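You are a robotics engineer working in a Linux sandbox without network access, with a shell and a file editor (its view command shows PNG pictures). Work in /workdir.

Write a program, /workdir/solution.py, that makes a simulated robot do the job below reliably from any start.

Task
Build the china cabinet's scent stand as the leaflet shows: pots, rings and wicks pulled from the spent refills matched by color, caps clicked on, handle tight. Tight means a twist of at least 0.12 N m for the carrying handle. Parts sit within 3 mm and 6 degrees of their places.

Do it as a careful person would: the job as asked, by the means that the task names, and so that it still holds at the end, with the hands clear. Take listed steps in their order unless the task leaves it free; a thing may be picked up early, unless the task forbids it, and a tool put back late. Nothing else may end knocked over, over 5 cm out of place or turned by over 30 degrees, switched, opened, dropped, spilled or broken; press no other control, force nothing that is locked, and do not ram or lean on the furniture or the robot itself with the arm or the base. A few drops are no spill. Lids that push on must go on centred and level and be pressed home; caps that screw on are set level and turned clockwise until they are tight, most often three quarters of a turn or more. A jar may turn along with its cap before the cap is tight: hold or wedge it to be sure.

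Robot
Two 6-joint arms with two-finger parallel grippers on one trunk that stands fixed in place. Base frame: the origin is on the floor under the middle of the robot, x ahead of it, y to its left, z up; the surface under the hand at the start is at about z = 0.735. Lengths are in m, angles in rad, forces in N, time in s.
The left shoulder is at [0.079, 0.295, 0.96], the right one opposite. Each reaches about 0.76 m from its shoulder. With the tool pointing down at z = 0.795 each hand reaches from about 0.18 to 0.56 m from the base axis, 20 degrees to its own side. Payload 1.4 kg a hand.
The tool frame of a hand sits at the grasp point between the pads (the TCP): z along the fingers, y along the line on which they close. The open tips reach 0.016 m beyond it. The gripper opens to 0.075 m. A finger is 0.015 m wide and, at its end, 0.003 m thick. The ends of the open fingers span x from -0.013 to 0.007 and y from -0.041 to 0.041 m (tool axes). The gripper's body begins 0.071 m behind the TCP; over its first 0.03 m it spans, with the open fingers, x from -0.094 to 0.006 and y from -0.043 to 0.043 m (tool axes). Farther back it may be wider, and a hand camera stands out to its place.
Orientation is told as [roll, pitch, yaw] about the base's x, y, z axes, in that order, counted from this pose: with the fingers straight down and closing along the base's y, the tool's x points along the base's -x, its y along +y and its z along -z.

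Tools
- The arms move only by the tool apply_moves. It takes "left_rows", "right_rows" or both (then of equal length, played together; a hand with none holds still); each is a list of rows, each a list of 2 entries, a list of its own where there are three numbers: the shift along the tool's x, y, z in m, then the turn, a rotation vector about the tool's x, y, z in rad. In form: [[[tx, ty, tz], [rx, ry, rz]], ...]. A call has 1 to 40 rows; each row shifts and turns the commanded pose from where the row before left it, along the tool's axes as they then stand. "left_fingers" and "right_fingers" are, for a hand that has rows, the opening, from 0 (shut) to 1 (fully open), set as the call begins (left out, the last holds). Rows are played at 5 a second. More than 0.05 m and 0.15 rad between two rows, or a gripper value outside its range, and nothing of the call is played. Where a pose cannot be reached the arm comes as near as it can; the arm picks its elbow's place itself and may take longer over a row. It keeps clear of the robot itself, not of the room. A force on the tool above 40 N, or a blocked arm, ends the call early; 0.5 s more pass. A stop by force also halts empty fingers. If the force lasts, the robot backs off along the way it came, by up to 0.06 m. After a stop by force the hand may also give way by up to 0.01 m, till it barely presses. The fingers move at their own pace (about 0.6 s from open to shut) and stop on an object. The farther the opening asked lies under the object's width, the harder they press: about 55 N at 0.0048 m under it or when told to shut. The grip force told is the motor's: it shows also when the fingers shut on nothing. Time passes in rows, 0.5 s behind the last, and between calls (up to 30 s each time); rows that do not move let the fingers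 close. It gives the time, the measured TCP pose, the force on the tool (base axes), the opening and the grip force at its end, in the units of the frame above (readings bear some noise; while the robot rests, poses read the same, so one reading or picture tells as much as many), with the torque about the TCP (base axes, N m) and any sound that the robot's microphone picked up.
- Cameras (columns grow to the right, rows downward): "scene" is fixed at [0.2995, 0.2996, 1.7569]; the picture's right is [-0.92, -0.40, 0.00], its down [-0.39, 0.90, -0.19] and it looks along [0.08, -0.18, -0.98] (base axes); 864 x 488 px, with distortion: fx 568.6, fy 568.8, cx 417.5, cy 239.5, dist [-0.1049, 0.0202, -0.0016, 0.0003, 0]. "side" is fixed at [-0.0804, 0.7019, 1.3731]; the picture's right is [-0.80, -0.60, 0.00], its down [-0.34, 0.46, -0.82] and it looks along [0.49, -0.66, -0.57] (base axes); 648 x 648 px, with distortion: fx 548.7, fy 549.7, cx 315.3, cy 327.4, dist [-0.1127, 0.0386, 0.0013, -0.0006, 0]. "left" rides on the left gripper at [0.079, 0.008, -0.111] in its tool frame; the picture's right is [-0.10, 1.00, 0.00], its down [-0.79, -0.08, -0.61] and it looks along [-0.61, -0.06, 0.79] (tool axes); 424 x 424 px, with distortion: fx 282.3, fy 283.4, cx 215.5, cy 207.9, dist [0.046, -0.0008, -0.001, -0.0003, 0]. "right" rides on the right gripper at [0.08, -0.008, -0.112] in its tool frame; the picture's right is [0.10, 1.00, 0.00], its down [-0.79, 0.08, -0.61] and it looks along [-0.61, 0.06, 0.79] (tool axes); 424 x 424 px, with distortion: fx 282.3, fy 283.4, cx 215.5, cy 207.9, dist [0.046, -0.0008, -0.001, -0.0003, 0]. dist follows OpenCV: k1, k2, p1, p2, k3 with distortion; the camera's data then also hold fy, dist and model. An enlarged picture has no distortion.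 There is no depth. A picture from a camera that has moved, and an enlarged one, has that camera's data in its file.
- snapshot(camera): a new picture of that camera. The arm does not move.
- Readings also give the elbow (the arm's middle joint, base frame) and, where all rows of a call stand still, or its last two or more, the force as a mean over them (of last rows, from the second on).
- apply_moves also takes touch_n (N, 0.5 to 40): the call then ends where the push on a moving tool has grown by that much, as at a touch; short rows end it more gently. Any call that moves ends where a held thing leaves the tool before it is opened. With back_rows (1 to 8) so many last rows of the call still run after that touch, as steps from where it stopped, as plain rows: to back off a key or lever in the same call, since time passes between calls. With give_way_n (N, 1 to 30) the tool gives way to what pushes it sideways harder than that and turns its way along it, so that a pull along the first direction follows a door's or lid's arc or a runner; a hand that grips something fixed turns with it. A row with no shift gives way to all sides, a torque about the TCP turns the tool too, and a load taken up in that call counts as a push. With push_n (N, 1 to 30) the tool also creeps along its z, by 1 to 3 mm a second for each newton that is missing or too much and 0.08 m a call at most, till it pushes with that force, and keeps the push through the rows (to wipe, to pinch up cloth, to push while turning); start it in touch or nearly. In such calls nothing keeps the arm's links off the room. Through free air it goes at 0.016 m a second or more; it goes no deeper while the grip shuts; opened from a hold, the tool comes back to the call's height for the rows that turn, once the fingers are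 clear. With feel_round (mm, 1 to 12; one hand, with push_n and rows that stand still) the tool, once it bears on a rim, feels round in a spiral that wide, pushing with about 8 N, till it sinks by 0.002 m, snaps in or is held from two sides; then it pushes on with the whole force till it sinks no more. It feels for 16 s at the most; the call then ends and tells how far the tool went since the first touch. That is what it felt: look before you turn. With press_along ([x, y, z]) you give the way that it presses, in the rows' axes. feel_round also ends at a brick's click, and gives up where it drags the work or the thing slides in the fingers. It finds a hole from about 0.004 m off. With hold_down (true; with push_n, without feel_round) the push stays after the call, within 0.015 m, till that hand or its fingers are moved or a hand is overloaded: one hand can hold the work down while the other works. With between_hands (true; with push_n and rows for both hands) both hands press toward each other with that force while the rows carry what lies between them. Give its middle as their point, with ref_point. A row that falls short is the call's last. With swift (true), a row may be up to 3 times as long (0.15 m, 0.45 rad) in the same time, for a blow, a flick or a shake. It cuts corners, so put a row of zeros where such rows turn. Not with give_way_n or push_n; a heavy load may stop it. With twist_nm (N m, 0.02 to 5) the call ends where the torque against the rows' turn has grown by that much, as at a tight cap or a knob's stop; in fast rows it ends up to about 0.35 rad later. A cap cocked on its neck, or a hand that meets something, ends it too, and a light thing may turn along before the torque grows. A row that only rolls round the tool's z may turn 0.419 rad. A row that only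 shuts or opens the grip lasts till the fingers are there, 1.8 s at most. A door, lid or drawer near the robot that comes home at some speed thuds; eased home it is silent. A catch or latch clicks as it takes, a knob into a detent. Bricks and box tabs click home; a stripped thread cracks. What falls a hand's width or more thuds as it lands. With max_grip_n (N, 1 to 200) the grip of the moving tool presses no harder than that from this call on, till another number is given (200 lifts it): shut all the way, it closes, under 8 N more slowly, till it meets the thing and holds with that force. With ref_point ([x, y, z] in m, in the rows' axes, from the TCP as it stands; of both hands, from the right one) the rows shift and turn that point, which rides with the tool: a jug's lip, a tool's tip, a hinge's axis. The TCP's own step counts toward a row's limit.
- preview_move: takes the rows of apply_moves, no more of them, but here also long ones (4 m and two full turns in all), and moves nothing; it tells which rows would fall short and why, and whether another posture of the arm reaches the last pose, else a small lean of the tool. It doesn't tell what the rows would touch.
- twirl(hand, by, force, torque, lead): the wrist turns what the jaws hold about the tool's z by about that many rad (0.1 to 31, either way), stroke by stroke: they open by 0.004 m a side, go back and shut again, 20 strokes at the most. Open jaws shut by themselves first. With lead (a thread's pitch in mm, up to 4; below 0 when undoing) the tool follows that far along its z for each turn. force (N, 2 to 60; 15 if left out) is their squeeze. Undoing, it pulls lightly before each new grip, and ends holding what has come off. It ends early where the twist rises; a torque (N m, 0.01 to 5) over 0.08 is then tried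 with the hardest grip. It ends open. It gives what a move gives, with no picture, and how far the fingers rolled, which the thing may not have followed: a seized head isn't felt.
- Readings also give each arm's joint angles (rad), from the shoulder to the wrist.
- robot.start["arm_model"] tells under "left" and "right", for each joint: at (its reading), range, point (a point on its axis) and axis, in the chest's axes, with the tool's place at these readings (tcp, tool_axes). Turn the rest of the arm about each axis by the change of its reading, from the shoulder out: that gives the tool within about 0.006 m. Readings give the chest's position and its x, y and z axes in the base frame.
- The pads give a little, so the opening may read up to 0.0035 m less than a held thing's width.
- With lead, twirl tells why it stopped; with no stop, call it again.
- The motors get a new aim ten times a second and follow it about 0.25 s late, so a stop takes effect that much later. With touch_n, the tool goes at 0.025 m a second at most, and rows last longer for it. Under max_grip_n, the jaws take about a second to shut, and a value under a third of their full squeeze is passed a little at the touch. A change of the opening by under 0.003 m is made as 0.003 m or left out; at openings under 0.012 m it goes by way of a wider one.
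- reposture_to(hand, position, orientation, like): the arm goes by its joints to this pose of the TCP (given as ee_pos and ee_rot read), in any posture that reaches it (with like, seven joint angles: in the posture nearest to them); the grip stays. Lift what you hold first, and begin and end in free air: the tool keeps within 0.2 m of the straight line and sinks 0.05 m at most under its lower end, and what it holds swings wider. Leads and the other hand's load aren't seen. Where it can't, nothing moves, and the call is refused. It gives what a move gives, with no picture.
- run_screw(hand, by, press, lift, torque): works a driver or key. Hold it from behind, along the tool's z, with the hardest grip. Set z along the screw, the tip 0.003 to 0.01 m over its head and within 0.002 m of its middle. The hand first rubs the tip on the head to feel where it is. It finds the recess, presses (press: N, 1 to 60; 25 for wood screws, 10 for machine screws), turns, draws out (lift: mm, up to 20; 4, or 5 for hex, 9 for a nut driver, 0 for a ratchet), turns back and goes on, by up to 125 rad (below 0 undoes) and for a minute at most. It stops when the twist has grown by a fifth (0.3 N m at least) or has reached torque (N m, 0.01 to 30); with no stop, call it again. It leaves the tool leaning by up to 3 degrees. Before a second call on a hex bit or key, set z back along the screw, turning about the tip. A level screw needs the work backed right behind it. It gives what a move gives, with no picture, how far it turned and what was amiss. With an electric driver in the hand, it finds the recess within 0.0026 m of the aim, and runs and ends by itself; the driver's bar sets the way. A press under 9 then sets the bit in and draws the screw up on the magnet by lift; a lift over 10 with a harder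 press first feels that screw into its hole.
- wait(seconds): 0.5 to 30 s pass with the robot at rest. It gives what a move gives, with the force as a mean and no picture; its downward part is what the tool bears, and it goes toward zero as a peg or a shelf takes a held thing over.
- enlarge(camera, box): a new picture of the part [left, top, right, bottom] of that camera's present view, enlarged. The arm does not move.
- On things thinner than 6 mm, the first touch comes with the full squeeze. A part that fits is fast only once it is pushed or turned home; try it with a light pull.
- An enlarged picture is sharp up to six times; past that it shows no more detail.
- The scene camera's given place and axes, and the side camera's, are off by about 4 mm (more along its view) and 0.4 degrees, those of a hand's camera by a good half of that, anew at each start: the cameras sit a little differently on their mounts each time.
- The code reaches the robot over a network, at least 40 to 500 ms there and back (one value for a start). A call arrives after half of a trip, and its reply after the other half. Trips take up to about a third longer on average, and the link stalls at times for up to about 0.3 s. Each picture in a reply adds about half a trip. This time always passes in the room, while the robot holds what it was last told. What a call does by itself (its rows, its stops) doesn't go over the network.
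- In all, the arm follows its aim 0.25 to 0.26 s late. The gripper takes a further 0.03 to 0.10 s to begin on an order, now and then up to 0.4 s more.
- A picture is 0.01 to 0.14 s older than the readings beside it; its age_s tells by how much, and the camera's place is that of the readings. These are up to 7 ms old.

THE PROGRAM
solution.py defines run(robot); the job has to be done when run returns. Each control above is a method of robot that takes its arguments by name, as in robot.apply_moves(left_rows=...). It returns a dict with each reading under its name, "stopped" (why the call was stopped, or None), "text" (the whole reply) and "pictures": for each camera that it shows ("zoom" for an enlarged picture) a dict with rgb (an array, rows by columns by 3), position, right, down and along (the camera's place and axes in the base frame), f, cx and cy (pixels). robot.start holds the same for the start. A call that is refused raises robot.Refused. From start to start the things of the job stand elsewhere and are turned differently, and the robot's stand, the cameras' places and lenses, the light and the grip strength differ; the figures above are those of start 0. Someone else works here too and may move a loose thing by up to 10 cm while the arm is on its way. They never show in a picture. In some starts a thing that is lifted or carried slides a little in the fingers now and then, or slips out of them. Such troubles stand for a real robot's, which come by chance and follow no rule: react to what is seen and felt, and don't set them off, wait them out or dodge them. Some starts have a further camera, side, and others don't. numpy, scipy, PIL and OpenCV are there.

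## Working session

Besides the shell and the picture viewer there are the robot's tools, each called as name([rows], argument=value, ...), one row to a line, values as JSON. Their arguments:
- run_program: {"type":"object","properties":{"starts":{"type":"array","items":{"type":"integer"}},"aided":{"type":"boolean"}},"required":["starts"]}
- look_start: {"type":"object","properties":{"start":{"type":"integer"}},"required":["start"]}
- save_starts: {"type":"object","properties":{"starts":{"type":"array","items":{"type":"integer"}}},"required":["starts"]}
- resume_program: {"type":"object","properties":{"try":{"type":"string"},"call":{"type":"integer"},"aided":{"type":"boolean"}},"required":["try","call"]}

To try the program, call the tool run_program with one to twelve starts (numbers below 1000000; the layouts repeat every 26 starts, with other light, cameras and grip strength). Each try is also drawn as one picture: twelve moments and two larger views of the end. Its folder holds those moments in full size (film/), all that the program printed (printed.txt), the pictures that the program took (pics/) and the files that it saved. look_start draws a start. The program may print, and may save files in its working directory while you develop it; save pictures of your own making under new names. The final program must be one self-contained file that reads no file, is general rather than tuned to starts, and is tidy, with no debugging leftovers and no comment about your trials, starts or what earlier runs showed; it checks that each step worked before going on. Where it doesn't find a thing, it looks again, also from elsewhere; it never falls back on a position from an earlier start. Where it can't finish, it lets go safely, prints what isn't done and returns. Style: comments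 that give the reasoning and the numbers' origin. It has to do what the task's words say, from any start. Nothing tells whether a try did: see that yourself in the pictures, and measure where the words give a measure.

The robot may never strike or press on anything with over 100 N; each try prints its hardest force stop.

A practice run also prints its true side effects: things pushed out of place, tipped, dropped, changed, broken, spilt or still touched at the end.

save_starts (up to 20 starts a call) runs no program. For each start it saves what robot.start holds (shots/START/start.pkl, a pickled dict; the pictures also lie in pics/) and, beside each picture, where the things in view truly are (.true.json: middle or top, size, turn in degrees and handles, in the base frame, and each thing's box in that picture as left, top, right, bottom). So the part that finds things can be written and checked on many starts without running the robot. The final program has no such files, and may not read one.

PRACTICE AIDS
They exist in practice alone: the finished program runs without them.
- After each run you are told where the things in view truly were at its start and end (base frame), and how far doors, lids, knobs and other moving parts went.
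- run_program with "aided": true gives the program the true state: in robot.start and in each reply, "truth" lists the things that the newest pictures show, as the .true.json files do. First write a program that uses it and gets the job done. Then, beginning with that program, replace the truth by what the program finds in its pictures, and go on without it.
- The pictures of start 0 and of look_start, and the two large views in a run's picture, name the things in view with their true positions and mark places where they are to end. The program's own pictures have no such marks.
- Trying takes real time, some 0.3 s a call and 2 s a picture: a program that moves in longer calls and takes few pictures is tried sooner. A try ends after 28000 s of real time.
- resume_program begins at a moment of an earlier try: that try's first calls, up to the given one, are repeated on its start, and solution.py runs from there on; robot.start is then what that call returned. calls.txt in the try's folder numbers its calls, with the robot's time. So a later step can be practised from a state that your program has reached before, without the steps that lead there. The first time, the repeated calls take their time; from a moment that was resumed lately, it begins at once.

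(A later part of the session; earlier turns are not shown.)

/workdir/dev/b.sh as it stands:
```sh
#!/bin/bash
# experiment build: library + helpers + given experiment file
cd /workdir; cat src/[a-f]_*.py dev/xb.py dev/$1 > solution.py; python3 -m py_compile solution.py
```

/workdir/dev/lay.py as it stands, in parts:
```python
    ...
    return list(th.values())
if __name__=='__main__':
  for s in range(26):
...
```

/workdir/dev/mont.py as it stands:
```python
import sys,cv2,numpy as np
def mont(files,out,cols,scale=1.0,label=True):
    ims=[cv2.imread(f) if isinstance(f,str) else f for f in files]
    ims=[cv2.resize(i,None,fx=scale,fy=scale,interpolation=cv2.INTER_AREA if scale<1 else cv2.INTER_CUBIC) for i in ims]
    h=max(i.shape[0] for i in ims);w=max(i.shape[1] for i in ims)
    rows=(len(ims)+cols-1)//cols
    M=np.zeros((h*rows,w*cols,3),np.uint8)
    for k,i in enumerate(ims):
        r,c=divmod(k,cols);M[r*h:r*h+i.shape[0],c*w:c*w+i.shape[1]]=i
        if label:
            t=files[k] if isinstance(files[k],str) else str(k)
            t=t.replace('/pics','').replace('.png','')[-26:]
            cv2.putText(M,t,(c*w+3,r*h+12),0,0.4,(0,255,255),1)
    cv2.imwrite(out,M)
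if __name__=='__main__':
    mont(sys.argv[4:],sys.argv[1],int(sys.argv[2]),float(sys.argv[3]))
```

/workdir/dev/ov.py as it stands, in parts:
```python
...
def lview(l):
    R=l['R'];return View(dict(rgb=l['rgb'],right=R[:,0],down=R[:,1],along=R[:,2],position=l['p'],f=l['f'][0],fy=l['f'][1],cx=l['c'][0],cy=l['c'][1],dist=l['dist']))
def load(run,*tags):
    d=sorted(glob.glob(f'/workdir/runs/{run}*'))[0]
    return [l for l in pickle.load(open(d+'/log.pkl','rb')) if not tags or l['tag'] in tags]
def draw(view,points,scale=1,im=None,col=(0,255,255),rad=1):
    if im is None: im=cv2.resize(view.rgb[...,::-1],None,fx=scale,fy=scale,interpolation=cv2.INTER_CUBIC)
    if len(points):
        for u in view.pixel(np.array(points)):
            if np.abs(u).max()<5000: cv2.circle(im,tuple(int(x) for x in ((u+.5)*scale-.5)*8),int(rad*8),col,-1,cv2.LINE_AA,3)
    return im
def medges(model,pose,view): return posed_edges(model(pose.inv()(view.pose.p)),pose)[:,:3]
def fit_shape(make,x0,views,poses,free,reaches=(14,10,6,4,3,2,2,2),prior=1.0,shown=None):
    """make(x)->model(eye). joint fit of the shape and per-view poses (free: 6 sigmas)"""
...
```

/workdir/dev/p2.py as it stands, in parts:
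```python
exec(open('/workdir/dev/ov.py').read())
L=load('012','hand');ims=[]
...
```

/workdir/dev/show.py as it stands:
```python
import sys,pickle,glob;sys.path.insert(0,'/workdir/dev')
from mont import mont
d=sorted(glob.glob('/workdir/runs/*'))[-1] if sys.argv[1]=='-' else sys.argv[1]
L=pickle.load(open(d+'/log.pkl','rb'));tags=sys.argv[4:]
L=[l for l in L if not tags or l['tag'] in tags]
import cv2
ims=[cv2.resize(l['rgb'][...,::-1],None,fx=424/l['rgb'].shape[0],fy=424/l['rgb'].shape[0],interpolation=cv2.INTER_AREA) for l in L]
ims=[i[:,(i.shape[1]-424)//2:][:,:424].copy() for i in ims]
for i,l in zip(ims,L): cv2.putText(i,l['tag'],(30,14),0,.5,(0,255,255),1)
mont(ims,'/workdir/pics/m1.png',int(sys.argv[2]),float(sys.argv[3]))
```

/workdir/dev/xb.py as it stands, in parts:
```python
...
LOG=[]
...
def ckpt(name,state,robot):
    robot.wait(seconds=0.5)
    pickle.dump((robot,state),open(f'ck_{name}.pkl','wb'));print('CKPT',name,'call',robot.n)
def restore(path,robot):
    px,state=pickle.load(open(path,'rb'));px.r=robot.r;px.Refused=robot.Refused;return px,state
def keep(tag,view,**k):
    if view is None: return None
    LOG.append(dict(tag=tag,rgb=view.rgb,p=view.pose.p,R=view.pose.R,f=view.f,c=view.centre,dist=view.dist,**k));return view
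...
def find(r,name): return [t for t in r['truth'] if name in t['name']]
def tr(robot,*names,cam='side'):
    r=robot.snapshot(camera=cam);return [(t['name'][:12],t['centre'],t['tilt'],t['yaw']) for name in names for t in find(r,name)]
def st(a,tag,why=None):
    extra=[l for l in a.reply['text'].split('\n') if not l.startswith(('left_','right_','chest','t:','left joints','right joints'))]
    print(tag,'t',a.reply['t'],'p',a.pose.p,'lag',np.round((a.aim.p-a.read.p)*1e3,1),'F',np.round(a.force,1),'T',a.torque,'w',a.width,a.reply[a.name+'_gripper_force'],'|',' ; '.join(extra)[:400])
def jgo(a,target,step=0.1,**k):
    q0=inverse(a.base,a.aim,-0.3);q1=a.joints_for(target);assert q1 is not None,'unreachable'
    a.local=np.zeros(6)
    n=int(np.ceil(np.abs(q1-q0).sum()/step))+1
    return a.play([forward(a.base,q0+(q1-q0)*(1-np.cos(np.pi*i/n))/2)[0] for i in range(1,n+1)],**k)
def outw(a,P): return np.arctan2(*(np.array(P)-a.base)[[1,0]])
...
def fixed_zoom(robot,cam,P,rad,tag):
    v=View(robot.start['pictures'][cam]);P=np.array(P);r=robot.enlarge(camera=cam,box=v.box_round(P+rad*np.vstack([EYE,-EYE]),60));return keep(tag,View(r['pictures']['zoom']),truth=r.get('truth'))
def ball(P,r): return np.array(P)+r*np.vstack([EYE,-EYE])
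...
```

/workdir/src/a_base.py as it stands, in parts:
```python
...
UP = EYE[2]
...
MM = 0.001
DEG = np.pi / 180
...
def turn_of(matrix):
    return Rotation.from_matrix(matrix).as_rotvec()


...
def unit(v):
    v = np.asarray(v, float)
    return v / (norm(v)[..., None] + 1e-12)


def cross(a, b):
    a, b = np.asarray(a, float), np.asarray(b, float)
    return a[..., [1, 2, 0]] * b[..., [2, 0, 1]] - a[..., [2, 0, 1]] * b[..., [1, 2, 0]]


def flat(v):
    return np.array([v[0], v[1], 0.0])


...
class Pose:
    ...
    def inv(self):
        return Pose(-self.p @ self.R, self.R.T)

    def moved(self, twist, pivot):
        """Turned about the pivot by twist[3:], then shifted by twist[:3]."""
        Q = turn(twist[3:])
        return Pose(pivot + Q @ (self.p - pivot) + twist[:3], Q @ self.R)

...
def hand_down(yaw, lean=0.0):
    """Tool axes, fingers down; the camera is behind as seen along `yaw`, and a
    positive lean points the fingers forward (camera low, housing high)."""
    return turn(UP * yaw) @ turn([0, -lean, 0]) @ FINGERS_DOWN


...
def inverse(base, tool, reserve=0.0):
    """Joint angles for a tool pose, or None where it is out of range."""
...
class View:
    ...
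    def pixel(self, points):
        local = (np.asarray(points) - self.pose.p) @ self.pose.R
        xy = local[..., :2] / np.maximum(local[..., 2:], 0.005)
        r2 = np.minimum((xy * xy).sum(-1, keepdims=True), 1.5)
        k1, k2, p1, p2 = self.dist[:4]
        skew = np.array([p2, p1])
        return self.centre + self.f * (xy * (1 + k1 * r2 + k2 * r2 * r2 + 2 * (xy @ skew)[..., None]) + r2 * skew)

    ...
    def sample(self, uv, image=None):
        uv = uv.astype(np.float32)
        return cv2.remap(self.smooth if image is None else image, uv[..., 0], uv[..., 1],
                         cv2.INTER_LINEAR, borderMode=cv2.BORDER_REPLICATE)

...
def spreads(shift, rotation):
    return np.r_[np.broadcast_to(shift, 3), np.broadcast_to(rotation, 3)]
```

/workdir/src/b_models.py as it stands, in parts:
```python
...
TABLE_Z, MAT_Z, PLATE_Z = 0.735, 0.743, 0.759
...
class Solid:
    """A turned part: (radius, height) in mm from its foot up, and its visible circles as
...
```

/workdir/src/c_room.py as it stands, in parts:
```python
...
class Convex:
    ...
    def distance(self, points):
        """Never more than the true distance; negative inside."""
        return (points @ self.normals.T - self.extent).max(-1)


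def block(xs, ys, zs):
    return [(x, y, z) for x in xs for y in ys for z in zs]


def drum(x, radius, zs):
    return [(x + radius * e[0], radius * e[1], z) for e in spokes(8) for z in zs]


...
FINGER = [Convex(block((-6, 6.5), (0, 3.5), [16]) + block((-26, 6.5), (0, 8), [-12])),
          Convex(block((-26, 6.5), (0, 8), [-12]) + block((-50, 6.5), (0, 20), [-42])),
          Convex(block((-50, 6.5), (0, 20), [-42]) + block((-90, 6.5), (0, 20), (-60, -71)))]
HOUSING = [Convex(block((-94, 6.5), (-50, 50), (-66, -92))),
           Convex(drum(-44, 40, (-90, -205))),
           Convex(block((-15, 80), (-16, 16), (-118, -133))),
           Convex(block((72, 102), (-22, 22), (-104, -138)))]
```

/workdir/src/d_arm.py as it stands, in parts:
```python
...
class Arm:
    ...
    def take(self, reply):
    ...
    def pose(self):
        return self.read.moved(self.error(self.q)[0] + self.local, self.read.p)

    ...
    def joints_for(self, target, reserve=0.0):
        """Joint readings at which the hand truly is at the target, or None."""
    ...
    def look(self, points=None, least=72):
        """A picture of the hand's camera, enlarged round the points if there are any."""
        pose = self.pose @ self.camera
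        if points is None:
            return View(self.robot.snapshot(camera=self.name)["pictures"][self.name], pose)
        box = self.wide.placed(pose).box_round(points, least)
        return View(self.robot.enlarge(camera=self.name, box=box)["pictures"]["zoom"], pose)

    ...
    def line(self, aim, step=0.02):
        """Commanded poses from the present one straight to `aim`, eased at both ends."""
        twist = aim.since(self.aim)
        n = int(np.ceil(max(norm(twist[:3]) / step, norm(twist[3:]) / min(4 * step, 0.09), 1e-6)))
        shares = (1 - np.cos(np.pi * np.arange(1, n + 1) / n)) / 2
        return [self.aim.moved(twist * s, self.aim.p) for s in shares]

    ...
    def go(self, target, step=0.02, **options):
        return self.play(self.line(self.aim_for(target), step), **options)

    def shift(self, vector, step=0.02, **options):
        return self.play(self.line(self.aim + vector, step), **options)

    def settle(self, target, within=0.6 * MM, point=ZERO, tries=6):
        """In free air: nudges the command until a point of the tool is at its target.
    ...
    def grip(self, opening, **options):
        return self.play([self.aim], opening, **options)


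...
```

View /workdir/pics/m1.png

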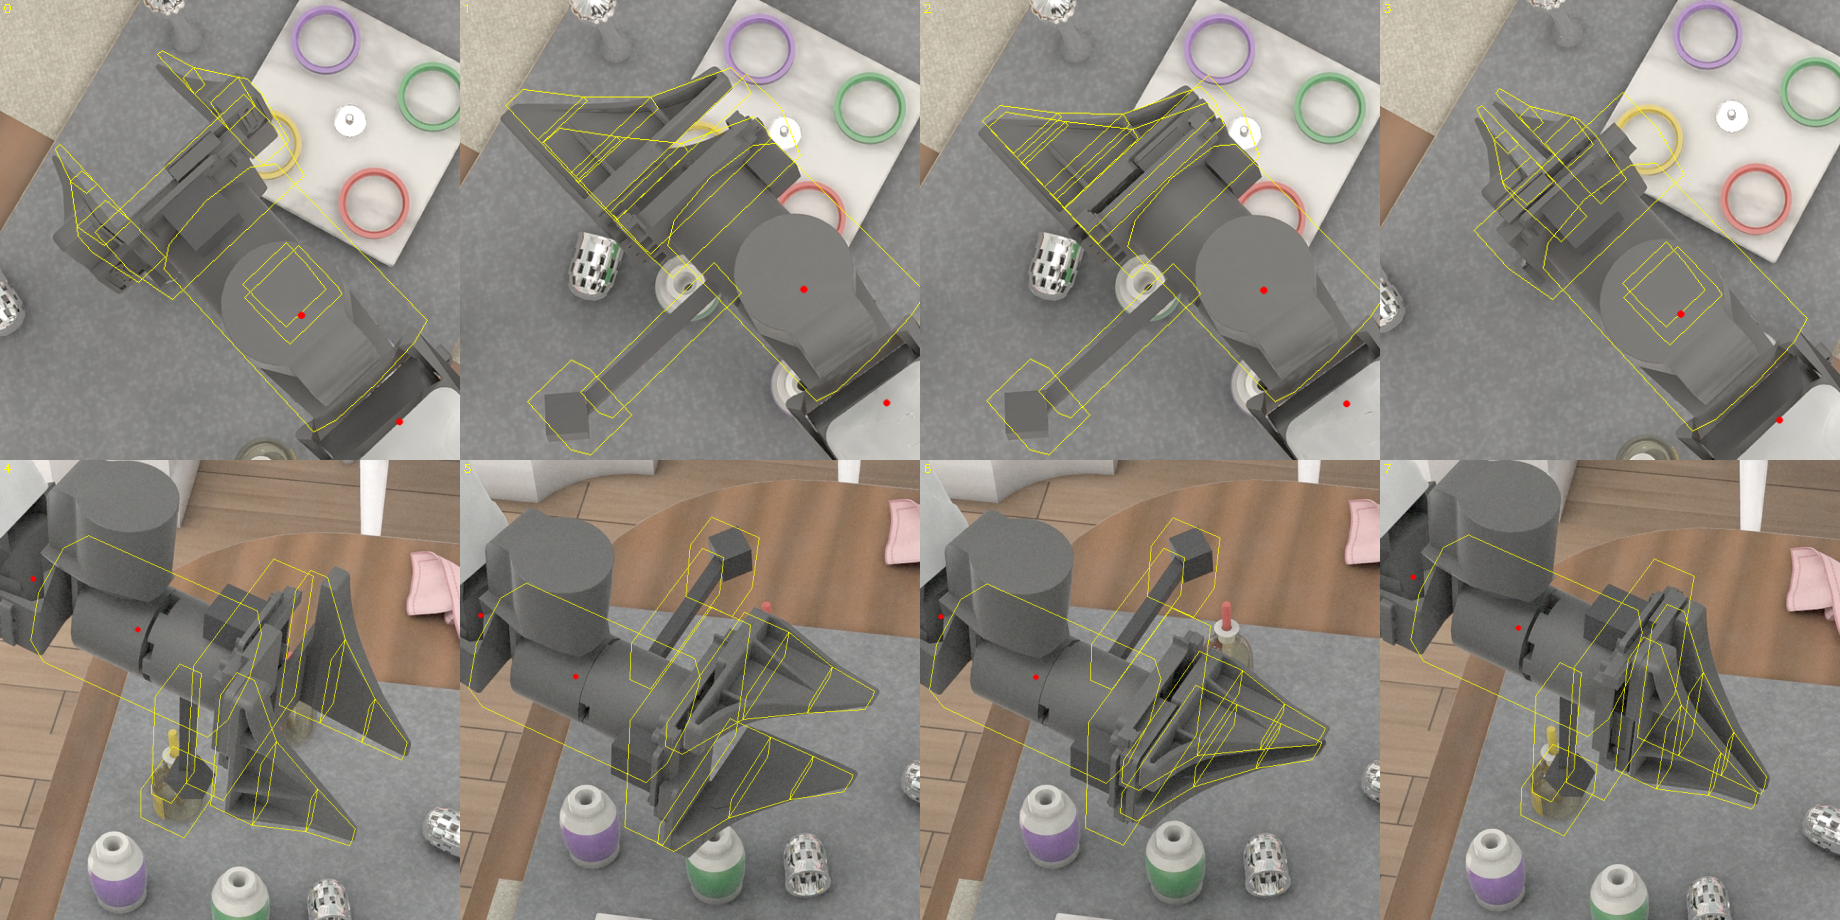

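```bash
cd /workdir && python3 - <<'EOF'
s=open('src/c_room.py').read()
s=s.replace("block((-50, 6.5), (0, 20), [-42]) + block((-90, 6.5), (0, 20), (-60, -71))","block((-50, 6.5), (0, 20), [-42]) + block((-88, 6.5), (0, 27), (-58, -71))")
s=s.replace("block((-94, 6.5), (-50, 50), (-66, -92))","block((-94, 6.5), (-46, 46), (-68, -88))").replace("drum(-44, 40, (-90, -205))","drum(-44, 33, (-88, -198)) + block([-90], (-20, 20), (-88, -112))")
s=s.replace("block((-15, 80), (-16, 16), (-118, -133))","block((-15, 80), (-12, 12), (-119, -132))").replace("block((72, 102), (-22, 22), (-104, -138))","block((73, 101), (-20, 20), (-105, -136))")
open('src/c_room.py','w').write(s)
EOF
cat > dev/p3.py <<'EOF'
exec(open('/workdir/dev/ov.py').read())
def rect(l,P,r,z0,z1,k=6):
    v=lview(l);e=unit(cross(UP,flat(v.pose.p-P)))
    X,Z=np.meshgrid(np.arange(-r*k,r*k)/k,np.arange(z1*k,z0*k,-1)/k)
    im=v.sample(v.pixel(P+X[...,None]*MM*e+Z[...,None]*MM*UP),v.rgb[...,::-1].astype('f4'));im=np.clip(im**0.75*4.3,0,255).astype('u1')
    for z in range(0,z1,10): cv2.line(im,(0,(z1-z)*k),(12,(z1-z)*k),(0,255,255));cv2.putText(im,str(z),(14,(z1-z)*k+4),0,.4,(0,255,255))
    for x in range(-r//5*5,r,5): cv2.line(im,((x+r)*k,0),((x+r)*k,14 if x%10==0 else 7),(0,255,255))
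    return im
if __name__=='__main__':
    L=load('011','handle');ims=[rect(l,l['P'],25,-5,138) for l in L[1:]]
    L=load('011','refill');ims+=[rect(l,l['P'],25,-5,138) for l in L]
    mont(ims,'/workdir/pics/m1.png',5,1,False)
EOF
python3 dev/p3.py
```

```text
(no output)
```

View /workdir/pics/m1.png

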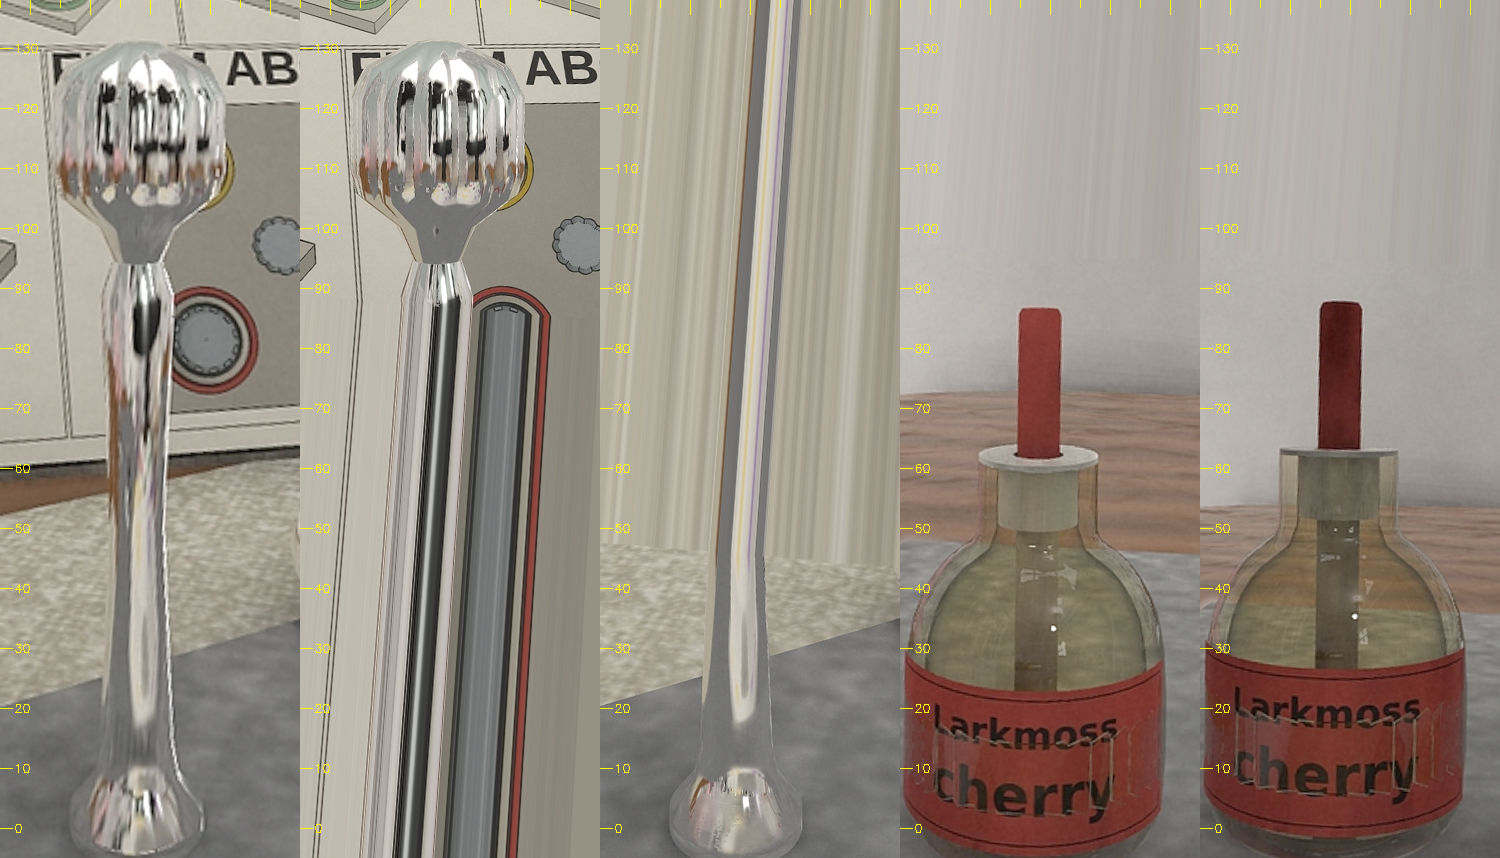

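```bash
cd /workdir && cat > dev/p4.py <<'EOF'
exec(open('/workdir/dev/ov.py').read())
L=load('011','handle');V=[lview(l) for l in L];P=[Pose(l['P']) for l in L]
Z=[0,2.5,8,13,25,45,60,86,92.5,98,104,108,120,125,129]
def make(x): return Solid(list(zip(x,Z))+[(1,130)],[(x[0],0,0)]).edges
x0=[11,11,8.5,7,5.5,4.2,5,5.9,4,6.5,13,14.3,14.3,12,6.5]
x,tw,res=fit_shape(make,x0,V,P,spreads([2e-3,2e-3,2e-3],.01),reaches=(20,14,10,6,4,3,3,2,2),prior=.3)
print(list(zip(x.round(1).tolist(),Z)),res);print(np.array(tw)*1e3)
ims=[draw(v,medges(make(x),p.moved(t,p.p),v),1) for v,p,t in zip(V,P,tw)]
L=load('011','refill');V=[lview(l) for l in L];P=[Pose(l['P']) for l in L]
Z=[0,3,30,36,41,45,49,61,61.01,85]
x0=[18.5,20.7,20.7,19.3,16,12,9.6,9.6,3.5,3.5]
x,tw,res=fit_shape(lambda x:Solid(list(zip(x,Z)),[(x[7],61,90),(3.5,85,90)]).edges,x0,V,P,spreads([2e-3,2e-3,2e-3],.01),reaches=(14,10,6,4,3,3,2,2),prior=.3)
print(list(zip(x.round(1).tolist(),Z)),res);print(np.array(tw)*1e3)
ims+=[draw(v,medges(Solid(list(zip(x,Z)),[(x[7],61,90),(3.5,85,90)]).edges,p.moved(t,p.p),v),1) for v,p,t in zip(V,P,tw)]
ims+=[cv2.imread('/workdir/runs/005_start5/pics/040_zoom.png'),cv2.imread('/workdir/runs/005_start5/pics/034_zoom.png')]
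mont(ims,'/workdir/pics/m1.png',4,1)
EOF
python3 dev/p4.py
```

```text
[(10.5, 0), (10.6, 2.5), (7.8, 8), (6.3, 13), (4.5, 25), (2.5, 45), (3.5, 60), (5.1, 86), (3.2, 92.5), (6.2, 98), (13.4, 104), (14.0, 108), (13.6, 120), (11.6, 125), (6.4, 129)] [0.59 0.7  0.71 0.27]
[[ 1.2178  2.2264 -0.2452  9.7472  7.727  -0.0108]
 [ 1.6795 -0.7348  0.9282 -5.8067  9.3943 -0.0015]
 [ 0.7992 -0.0886  1.113  -4.645   6.205  -0.0046]
 [ 3.225   0.2506 -1.5982 17.5818 -7.6391 -0.0236]]
[(18.4, 0), (19.9, 3), (20.4, 30), (18.8, 36), (15.9, 41), (11.7, 45), (9.3, 49), (9.5, 61), (3.3, 61.01), (3.7, 85)] [0.73 0.7 ]
[[  4.7249   0.9     -0.1306 -22.4351   6.9772   0.0167]
 [  3.845    0.8289   0.5179 -18.8943  -1.6997   0.0147]]
```

View /workdir/pics/m1.png

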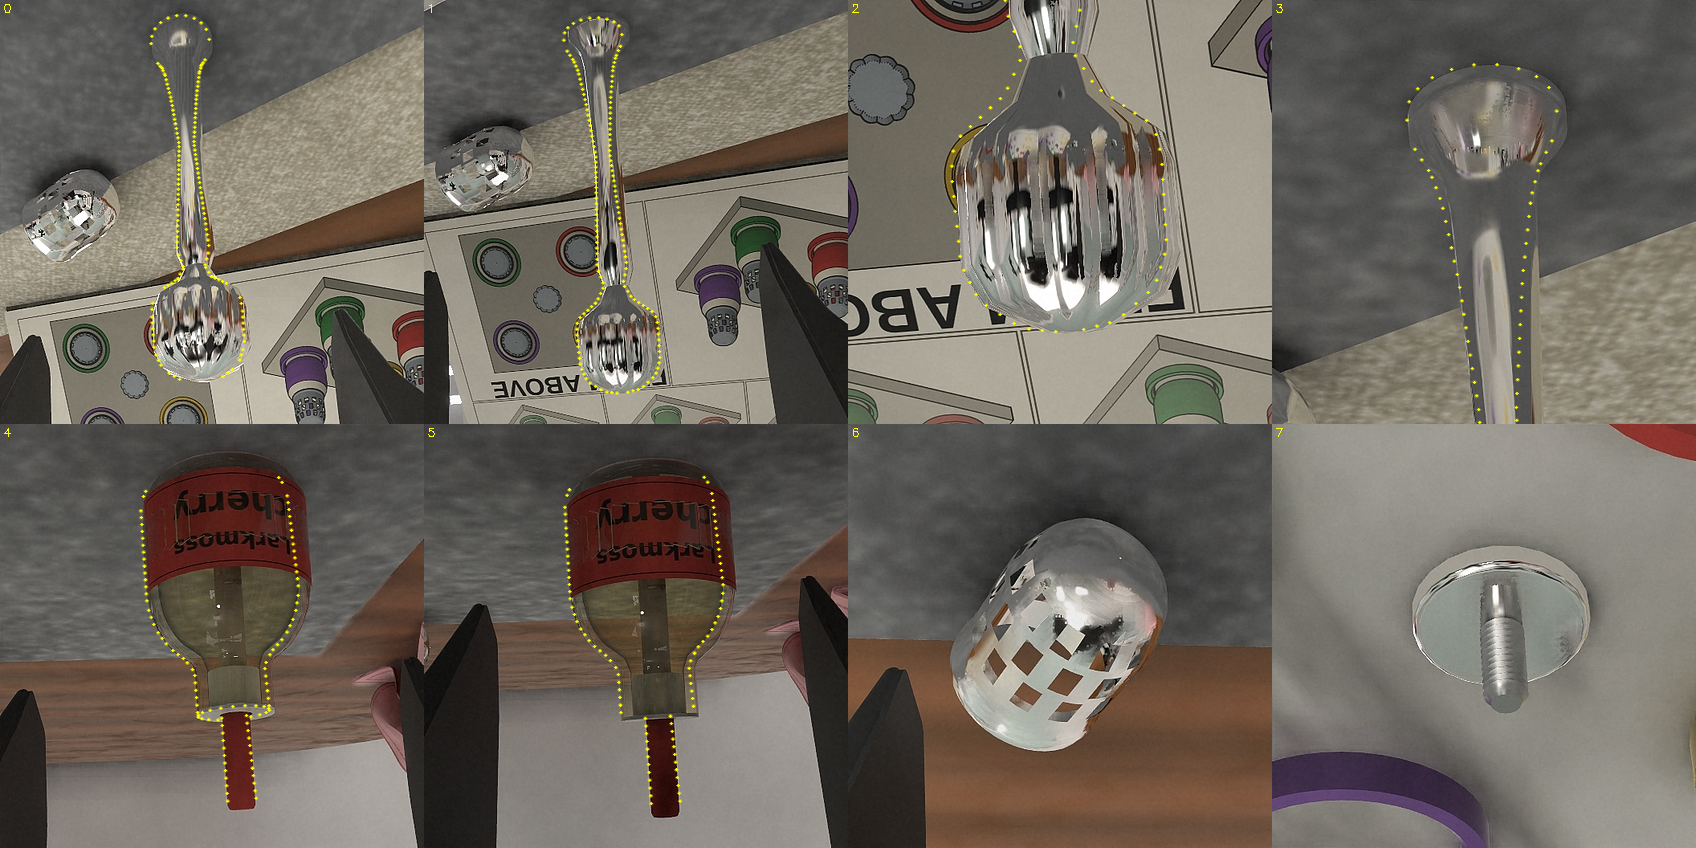

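```bash
cd /workdir && cat >> src/b_models.py <<'EOF'
POT = Solid([(19, 0), (19, 8), (20.2, 12), (21.3, 17), (21.6, 27), (21.4, 36), (20.5, 42.2), (17.1, 51.3),
             (12.45, 51.31), (12.45, 60.3)],
            [(19, 0, 0), (19, 8.1, 0), (20.5, 42.2, 0), (17.1, 51.3, 60), (12.45, 51.3, 40), (12.45, 60.3, 90),
             (7.5, 60.3, 90)])
BOTTLE = Solid([(18.5, 0), (20.7, 3), (20.7, 30), (19.3, 36), (16, 41), (12, 45), (9.6, 49), (9.6, 61)],
               [(9.6, 61, 90)])
WICK = Solid([(3.5, 0), (3.5, 80)], [(3.5, 80, 90), (3.5, 0, 0)])
CAP = Solid([(16.5, 0), (16.5, 2), (15.7, 4), (15.7, 24), (14.8, 31), (12, 37), (7, 41), (1, 42)], [(16.5, 0, -30)])
HANDLE = Solid([(11, 0), (11, 2.5), (8.5, 8), (7, 13), (5.5, 25), (4.2, 45), (5, 60), (5.9, 86), (4, 92.5), (6.5, 98),
                (13, 104), (14.3, 108), (14.3, 120), (12, 125), (6.5, 129), (1, 130)], [(11, 0, 0)])


EOF
cat >> src/c_room.py <<'EOF'


def hand_distance(points, opening):
    """From points in the tool frame to the hand."""
    folded = np.c_[points[:, 0], np.abs(points[:, 1]) - opening / 2, points[:, 2]]
    return np.min([c.distance(folded) for c in FINGER] + [c.distance(points) for c in HOUSING], 0)


def hand_points(opening, which="skin"):
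    finger = np.vstack([getattr(c, which) for c in FINGER]) + [0, opening / 2, 0]
    return np.vstack([finger, finger * [1, -1, 1]] + [getattr(c, which) for c in HOUSING])
EOF
cat > dev/p5.py <<'EOF'
exec(open('/workdir/dev/ov.py').read())
def gap(al,be,az,hA=0.028,hB=0.081,wB=0.02):
    A=Pose(UP*hA,hand_down(0,al*DEG));B=Pose(UP*hB,hand_down(az*DEG,be*DEG))
    return min(hand_distance((A.inv()@B)(hand_points(wB)),0.041).min(),hand_distance((B.inv()@A)(hand_points(0.041)),wB).min())
for al in(-42,-30,46,55,60):
    print('alpha',al)
    for be in(-40,-30,-20,0,20,40,50,55,60,70,80): print(be,[int(gap(al,be,az)*1e3) for az in(180,160,140,120,100,80,60)])
EOF
python3 dev/p5.py
```

```text
alpha -42
-40 [13, 14, 14, 11, 10, 0, -11]
-30 [12, 11, 11, 11, 11, 6, -5]
-20 [13, 12, 10, 7, 2, -2, -8]
0 [-4, -5, -8, -8, -8, -8, -12]
20 [-13, -14, -15, -15, -15, -16, -16]
40 [-26, -14, -16, -16, -15, -11, -12]
50 [-26, -10, -12, -11, -11, -11, -13]
55 [-26, -12, -12, -11, -11, -11, -12]
60 [-27, -11, -11, -11, -10, -11, -7]
70 [-27, -10, -11, -7, -1, 3, 3]
80 [-27, -15, -11, -8, -1, 10, 15]
alpha -30
-40 [6, 7, 7, 7, 3, -7, -11]
-30 [6, 6, 5, 5, 3, -5, -9]
-20 [-2, -3, -4, -4, -1, -3, -9]
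0 [-13, -13, -18, -12, -8, -9, -9]
20 [-27, -14, -14, -15, -16, -15, -16]
40 [-27, -11, -11, -12, -11, -13, -17]
50 [-27, -12, -12, -12, -10, -10, -11]
55 [-27, -12, -11, -12, -11, -11, -11]
60 [-30, -14, -13, -11, -11, -10, -11]
70 [-27, -24, -16, -8, -6, -2, -8]
80 [-26, -23, -15, -11, -9, 0, 3]
alpha 46
-40 [-30, -29, -29, -18, -11, -12, -11]
-30 [-29, -29, -28, -29, -14, -11, -12]
-20 [-30, -29, -28, -30, -20, -12, -11]
0 [-30, -31, -28, -27, -25, -27, -16]
20 [-21, -28, -28, -23, -24, -25, -28]
40 [-10, -11, -13, -18, -25, -24, -29]
50 [-8, -12, -11, -11, -17, -25, -28]
55 [-6, -11, -11, -11, -14, -20, -26]
60 [-6, -10, -12, -11, -12, -17, -26]
70 [-4, -6, -11, -10, -11, -11, -21]
80 [0, -6, -10, -11, -11, -11, -17]
alpha 55
-40 [-31, -29, -28, -18, -12, -11, -11]
-30 [-30, -29, -29, -22, -12, -11, -11]
-20 [-30, -29, -28, -21, -16, -11, -11]
0 [-30, -30, -26, -21, -18, -17, -11]
20 [-14, -17, -20, -17, -12, -18, -22]
40 [-5, -8, -12, -11, -10, -12, -23]
50 [-5, -7, -11, -12, -12, -11, -20]
55 [-2, -6, -7, -12, -11, -11, -19]
60 [0, -5, -8, -11, -12, -12, -15]
70 [2, 0, -6, -12, -11, -12, -16]
80 [2, 1, -3, -9, -10, -12, -11]
alpha 60
-40 [-30, -29, -26, -15, -12, -9, -8]
-30 [-30, -30, -26, -17, -12, -11, -8]
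-20 [-30, -29, -26, -17, -11, -11, -9]
0 [-27, -29, -21, -12, -10, -12, -11]
20 [-9, -11, -12, -11, -11, -12, -16]
40 [-5, -4, -7, -11, -11, -10, -17]
50 [0, -3, -6, -10, -12, -12, -15]
55 [2, -1, -5, -8, -12, -12, -14]
60 [2, 0, -4, -8, -12, -10, -12]
70 [2, 1, 0, -7, -11, -11, -11]
80 [2, 2, 0, -5, -9, -12, -10]
```

```bash
cd /workdir && cat >> dev/xb.py <<'EOF'
def jl(a,tag=''):
    LOG.append(dict(tag='joint',name=a.name,note=tag,qa=inverse(a.base,a.aim,-.5),q=a.q,F=a.force,T=a.torque,base=a.base,read=(a.read.p,a.read.R),aim=(a.aim.p,a.aim.R)))
EOF
cat > dev/e9.py <<'EOF'
def main(robot):
    robot,(L,R,stand)=restore('/workdir/runs/011_start5/ck_cal.pkl',robot);s=robot.start
    a=L
    B=np.array(find(s,'cherry')[0]['centre']);B[2]=MAT_Z
    g=Pose(B+UP*0.079,hand_down(outw(a,B),0.35));jgo(a,g+UP*0.08,opening=0.04);a.go(g+UP*0.03);keep('refill',a.look(ball(B+UP*.04,0.055)),P=B)
    a.go(g);a.settle(g);a.grip(0,max_grip_n=200);st(a,'grip');held=a.pose.inv()@Pose(B);a.shift(UP*0.15)
    keep('wickheld',a.look(ball(a.pose(held([0,0,.04])),0.055)),tool=(a.pose.p,a.pose.R),held=(held.p,held.R))
    M=np.array([0.36,0.03,0.93])
    T=Pose(M+UP*0.079,hand_down(-1.3,0.35));jgo(a,T);a.settle(T);bottle=a.pose@held
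    Hh=Pose(bottle([0,0,0.02]),hand_down(1.4,1.57));print(R.joints_for(Hh))
    jgo(R,Hh+-0.06*Hh.z,opening=0.075);st(R,'pre');keep('H',R.look(ball(bottle([0,0,.04]),0.06)),P=bottle.p);print(tr(robot,'cherry','red wick'),bottle([0,0,.03]))
    R.go(Hh);R.settle(Hh);st(R,'at');R.grip(0,max_grip_n=200);st(R,'grip');L.take(R.reply);st(L,'L')
    ckpt('both',(L,R,stand,held,B),robot)
    fixed_zoom(robot,'side',M+UP*.06,0.15,'both')
    for i in range(14):
        L.shift(UP*0.006);R.take(L.reply);st(L,'pull');jl(L);jl(R);print('   R',R.pose.p,R.force,turn_of(R.read.R@R.aim.R.T)/DEG,'L',turn_of(L.read.R@L.aim.R.T)/DEG,tr(robot,'cherry','red wick'))
        if i%4==3: fixed_zoom(robot,'side',M+UP*.06,0.15,'both')
    keep('L',L.look());keep('R',R.look())
EOF
dev/b.sh e9.py
```

```text
(no output)
```

resume_program(try="runs/011_start5", call=28, aided=true)

```text
start 5: the program ran to its end; ended at 158 s after 57 calls; force stops 0; side effects: spent cherry is still touched; wick cherry is still touched; picture: runs/013_start5/film.png
truly, at the start (base frame, m): yellow scent pot middle [0.368, -0.119, 0.773], turned 162.0 degrees; yellow wick middle [0.365, 0.282, 0.788], turned -99.0 degrees; purple scent pot middle [0.337, 0.189, 0.773], turned 101.0 degrees; purple wick middle [0.365, -0.188, 0.788], turned -93.0 degrees; red scent pot middle [0.473, -0.069, 0.773], turned -84.0 degrees; red wick middle [0.44, 0.377, 0.788], turned -87.0 degrees; green scent pot middle [0.434, 0.17, 0.773], turned 146.0 degrees; green wick middle [0.44, -0.283, 0.788], turned -81.0 degrees; pierced cap middle [0.497, 0.189, 0.759], turned 103.0 degrees; pierced cap middle [0.606, -0.034, 0.759], turned 100.0 degrees; pierced cap middle [0.58, 0.276, 0.759],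 turned 156.0 degrees; pierced cap middle [0.552, -0.176, 0.759], turned -153.0 degrees; carrying handle middle [0.565, 0.047, 0.808], turned 0.0 degrees; lilac refill bottle middle [0.365, -0.188, 0.773], turned -93.0 degrees; cherry refill bottle middle [0.44, 0.377, 0.773], turned -87.0 degrees; lemon refill bottle middle [0.365, 0.282, 0.773], turned -99.0 degrees
truly, at the end (base frame, m): yellow scent pot middle [0.368, -0.119, 0.773], turned 162.0 degrees; yellow wick middle [0.365, 0.282, 0.788], turned -99.0 degrees; purple scent pot middle [0.337, 0.189, 0.773], turned 101.0 degrees; purple wick middle [0.365, -0.188, 0.788], turned -93.0 degrees; red scent pot middle [0.473, -0.069, 0.773], turned -84.0 degrees; red wick middle [0.359, 0.033, 1.034], turned 175.0 degrees; green scent pot middle [0.434, 0.17, 0.773], turned 146.0 degrees; green wick middle [0.44, -0.283, 0.788], turned -81.0 degrees; pierced cap middle [0.492, 0.188, 0.759], turned -168.0 degrees; pierced cap middle [0.601, -0.035, 0.759], turned -172.0 degrees; pierced cap middle [0.581, 0.277, 0.759], turned 72.0 degrees; pierced cap middle [0.552, -0.175, 0.759], turned 123.0 degrees; carrying handle middle [0.565, 0.047, 0.808], turned 0.0 degrees; cherry refill bottle middle [0.361, 0.033, 0.964], turned 176.0 degrees; marble scent stand middle [0.43, 0.047, 0.758], turned -90.0 degrees; grey baize board middle [0.45, 0.047, 0.745], turned -90.0 degrees
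d wick', [0.36, 0.033, 1.022], 1, 175.0)]
pull t 148.3 p [0.3632 0.0296 1.0629] lag [-1.9 -2.2  1. ] F [-2.5  1.9 -2.6] T [-0.02 -0.04  0.03] w 0.0053 53.5 | 
   R [0.3599 0.0308 0.9558] [ 0.8 -0.2  0. ] [ 0.7735 -0.4087  0.5332] L [ 0.204  -0.5733  0.3107] [('cherry refil', [0.361, 0.033, 0.965], 1, 176.0), ('red wick', [0.36, 0.033, 1.028], 1, 175.0)]
pull t 149.8 p [0.363  0.0295 1.0648] lag [-1.7 -2.1  5.2] F [-4.1  1.9 -4.4] T [ 0.01 -0.08  0.01] w 0.0053 53.8 | left hand out of reach, approached as far as the arm can: row 1 (row 1: joint 4 at its end (1 is at the shoulder); short by 0.006 m and 0.0 rad)
   R [0.3598 0.0308 0.9557] [ 0.5 -0.2  0. ] [ 0.7563 -0.3969  0.4766] L [ 0.0783 -0.5544  0.2351] [('cherry refil', [0.361, 0.033, 0.964], 1, 176.0), ('red wick', [0.36, 0.033, 1.03], 1, 175.0)]
pull t 151.3 p [0.3633 0.0299 1.0649] lag [-2.  -2.5 11.1] F [-3.7  2.7 -4.6] T [ 0.01 -0.09  0.01] w 0.0053 53.8 | left hand out of reach, approached as far as the arm can: row 1 (row 1: joint 4 at its end (1 is at the shoulder); short by 0.004 m and 0.0 rad)
   R [0.3601 0.0308 0.9555] [ 1.   0.5 -0.1] [ 0.736  -0.3835  0.3627] L [ 0.0945 -0.6061  0.3686] [('cherry refil', [0.361, 0.033, 0.964], 1, 176.0), ('red wick', [0.36, 0.033, 1.03], 1, 175.0)]
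pull t 152.8 p [0.3625 0.0295 1.0657] lag [-1.2 -2.1 16.3] F [ 3.5 -2.5  2.8] T [ 0.05 -0.02  0.  ] w 0.0053 54.1 | left hand out of reach, approached as far as the arm can: row 1 (row 1: joint 4 at its end (1 is at the shoulder); short by 0.005 m and 0.0 rad)
   R [0.36   0.0307 0.9553] [0.8 0.1 0.7] [ 0.6933 -0.3534  0.4215] L [-0.3209 -0.618   0.3325] [('cherry refil', [0.361, 0.033, 0.964], 1, 176.0), ('red wick', [0.359, 0.033, 1.031], 1, 175.0)]
pull t 154.8 p [0.3616 0.0298 1.0687] lag [-0.3 -2.4 19.4] F [ 4.2 -3.3  2.8] T [ 0.05 -0.01  0.01] w 0.0053 54.2 | 
   R [0.3599 0.0307 0.9551] [ 0.6  0.1 -0.6] [ 0.6732 -0.3397  0.4222] L [-0.487  -1.0616  0.3538] [('cherry refil', [0.361, 0.033, 0.964], 1, 176.0), ('red wick', [0.359, 0.033, 1.034], 1, 175.0)]
pull t 156.3 p [0.3613 0.0297 1.0688] lag [-0.  -2.3 25.3] F [ 1.5 -1.1  0.6] T [-0.01 -0.02  0.  ] w 0.0053 53.9 | left hand out of reach, approached as far as the arm can: row 1 (row 1: joint 4 at its end (1 is at the shoulder); short by 0.008 m and 0.0 rad)
   R [0.3599 0.0307 0.955 ] [ 0.4 -0.3  0. ] [ 0.6617 -0.3316  0.4799] L [-0.5968 -1.0943  0.3546] [('cherry refil', [0.361, 0.033, 0.964], 1, 176.0), ('red wick', [0.359, 0.033, 1.034], 1, 175.0)]
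```

```bash
cd /workdir && head -26 runs/013_start5/printed.txt | cut -c1-260; python3 - <<'EOF'
import re
s=open('/workdir/dev/show.py').read()
s=s.replace("if not tags or l['tag'] in tags]","if 'rgb' in l and (not tags or l['tag'] in tags)]")
open('/workdir/dev/show.py','w').write(s)
EOF
python3 dev/show.py - 5 0.85
```

```text
sees workdir True
grip t 98.2 p [0.4398 0.3775 0.8214] lag [-1.  -1.2 -0.3] F [-0.3 -0.2  0.9] T [-0.01  0.    0.02] w 0.0054 54.1 | 
[ 0.5553  0.3437  2.4802 -1.2705 -0.8398  0.0728]
pre t 126.2 p [ 0.3508 -0.0315  0.9523] lag [-1.7  1.6 -1.3] F [ 0.7 -0.2 -0.4] T [0.   0.   0.01] w 0.075 0.1 | 
[('cherry refil', [0.357, 0.033, 0.961], 0, 177.0), ('red wick', [0.357, 0.033, 0.975], 0, 177.0)] [0.3593 0.0292 0.961 ]
at t 130.8 p [0.3595 0.0291 0.9506] lag [-0.7  1.2 -1.1] F [0.8 0.3 0.3] T [-0.06  0.02  0.01] w 0.075 0.0 | 
grip t 132.5 p [0.3591 0.0296 0.9521] lag [-0.3  0.8 -2.5] F [ 0.  -0.6  0.9] T [ 0.06 -0.04  0.05] w 0.0405 53.8 | 
L t 132.5 p [0.3622 0.0288 1.0093] lag [-1.5 -0.9  0.1] F [-0.   0.4 -0.8] T [-0.02 -0.01  0.02] w 0.0053 53.6 | 
CKPT both call 51
pull t 135.4 p [0.3619 0.028  1.0092] lag [-1.2 -0.2  6.1] F [-4.1  4.8 -4.4] T [-0.13 -0.05 -0.04] w 0.0053 54.1 | 
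   R [0.3591 0.0297 0.9523] [ 0.2 -0.5  0.6] [ 0.2235 -0.275   0.4929] L [ 0.0478 -0.0553  0.1222] [('cherry refil', [0.36, 0.032, 0.961], 0, 176.0), ('red wick', [0.36, 0.032, 0.976], 0, 176.0)]
pull t 136.9 p [0.3634 0.0287 1.0132] lag [-2.6 -0.9  8.1] F [-1.1  1.1 -3.6] T [-0.05 -0.11  0.02] w 0.0053 54.0 | 
   R [0.3597 0.0301 0.9557] [ 0.1 -0.8  0.2] [ 0.7323 -1.2776  0.5248] L [0.4317 0.0607 0.1792] [('cherry refil', [0.361, 0.032, 0.964], 1, 176.0), ('red wick', [0.361, 0.032, 0.979], 1, 176.0)]
pull t 138.4 p [0.3636 0.0287 1.0171] lag [-2.8 -0.9 10.3] F [-1.4  1.6 -3.9] T [-0.06 -0.15 -0.02] w 0.0053 54.0 | 
   R [0.3603 0.0307 0.9593] [0.8 0.  0.3] [ 1.4007 -1.686   0.5587] L [ 0.6433 -0.0459  0.1203] [('cherry refil', [0.361, 0.033, 0.968], 2, 176.0), ('red wick', [0.361, 0.033, 0.983], 1, 176.0)]
pull t 139.9 p [0.364  0.0288 1.0208] lag [-3.1 -1.1 12.5] F [-1.5  1.3 -6.6] T [-0.06 -0.23  0.  ] w 0.0054 54.4 | 
   R [0.3605 0.0319 0.9626] [ 0.  -0.4  3.4] [ 1.9734 -1.9512  0.5395] L [1.1056 0.2075 0.1971] [('cherry refil', [0.362, 0.034, 0.972], 2, 176.0), ('red wick', [0.362, 0.033, 0.986], 2, 176.0)]
pull t 141.9 p [0.3631 0.0291 1.0341] lag [-2.1 -1.5  5.4] F [-2.5  2.3 -4.2] T [ 0.   -0.11 -0.04] w 0.0053 53.8 | heard: pop
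   R [0.3602 0.0309 0.9564] [1.  0.  0.4] [ 0.8886 -0.5709  0.3563] L [ 0.6589 -0.0978  0.1388] [('cherry refil', [0.361, 0.033, 0.965], 1, 176.0), ('red wick', [0.361, 0.033, 1.0], 1, 175.0)]
pull t 143.4 p [0.3624 0.0291 1.0445] lag [-1.3 -1.5  1.2] F [-4.   4.3 -3.2] T [-0.01 -0.07 -0.01] w 0.0053 54.0 | 
   R [0.3601 0.0308 0.9559] [ 1.1 -0.7 -0.4] [ 0.7977 -0.4979  0.5316] L [ 0.2034 -0.5735  0.1961] [('cherry refil', [0.361, 0.033, 0.965], 1, 176.0), ('red wick', [0.361, 0.033, 1.01], 1, 175.0)]
pull t 144.8 p [0.3626 0.029  1.0505] lag [-1.5 -1.5  1.3] F [-4.2  2.4 -3. ] T [ 0.   -0.09  0.01] w 0.0053 53.7 | 
   R [0.36   0.0309 0.9561] [ 0.  -1.   0.4] [ 0.8439 -0.3899  0.4742] L [ 0.2589 -0.5568  0.3104] [('cherry refil', [0.361, 0.033, 0.965], 1, 176.0), ('red wick', [0.36, 0.033, 1.016], 1, 175.0)]
pull t 146.3 p [0.3631 0.0294 1.0561] lag [-1.9 -2.   1.7] F [-1.5  1.4 -2.1] T [ 0.01 -0.03 -0.01] w 0.0053 54.2 | 
   R [0.3599 0.0309 0.9559] [0.4 0.6 0.4] [ 0.793  -0.4234  0.4752] L [ 0.1728 -0.4697  0.273 ] [('cherry refil', [0.361, 0.033, 0.965], 1, 176.0), ('red wick', [0.36, 0.033, 1.022], 1, 175.0)]
pull t 148.3 p [0.3632 0.0296 1.0629] lag [-1.9 -2.2  1. ] F [-2.5  1.9 -2.6] T [-0.02 -0.04  0.03] w 0.0053 53.5 | 
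```

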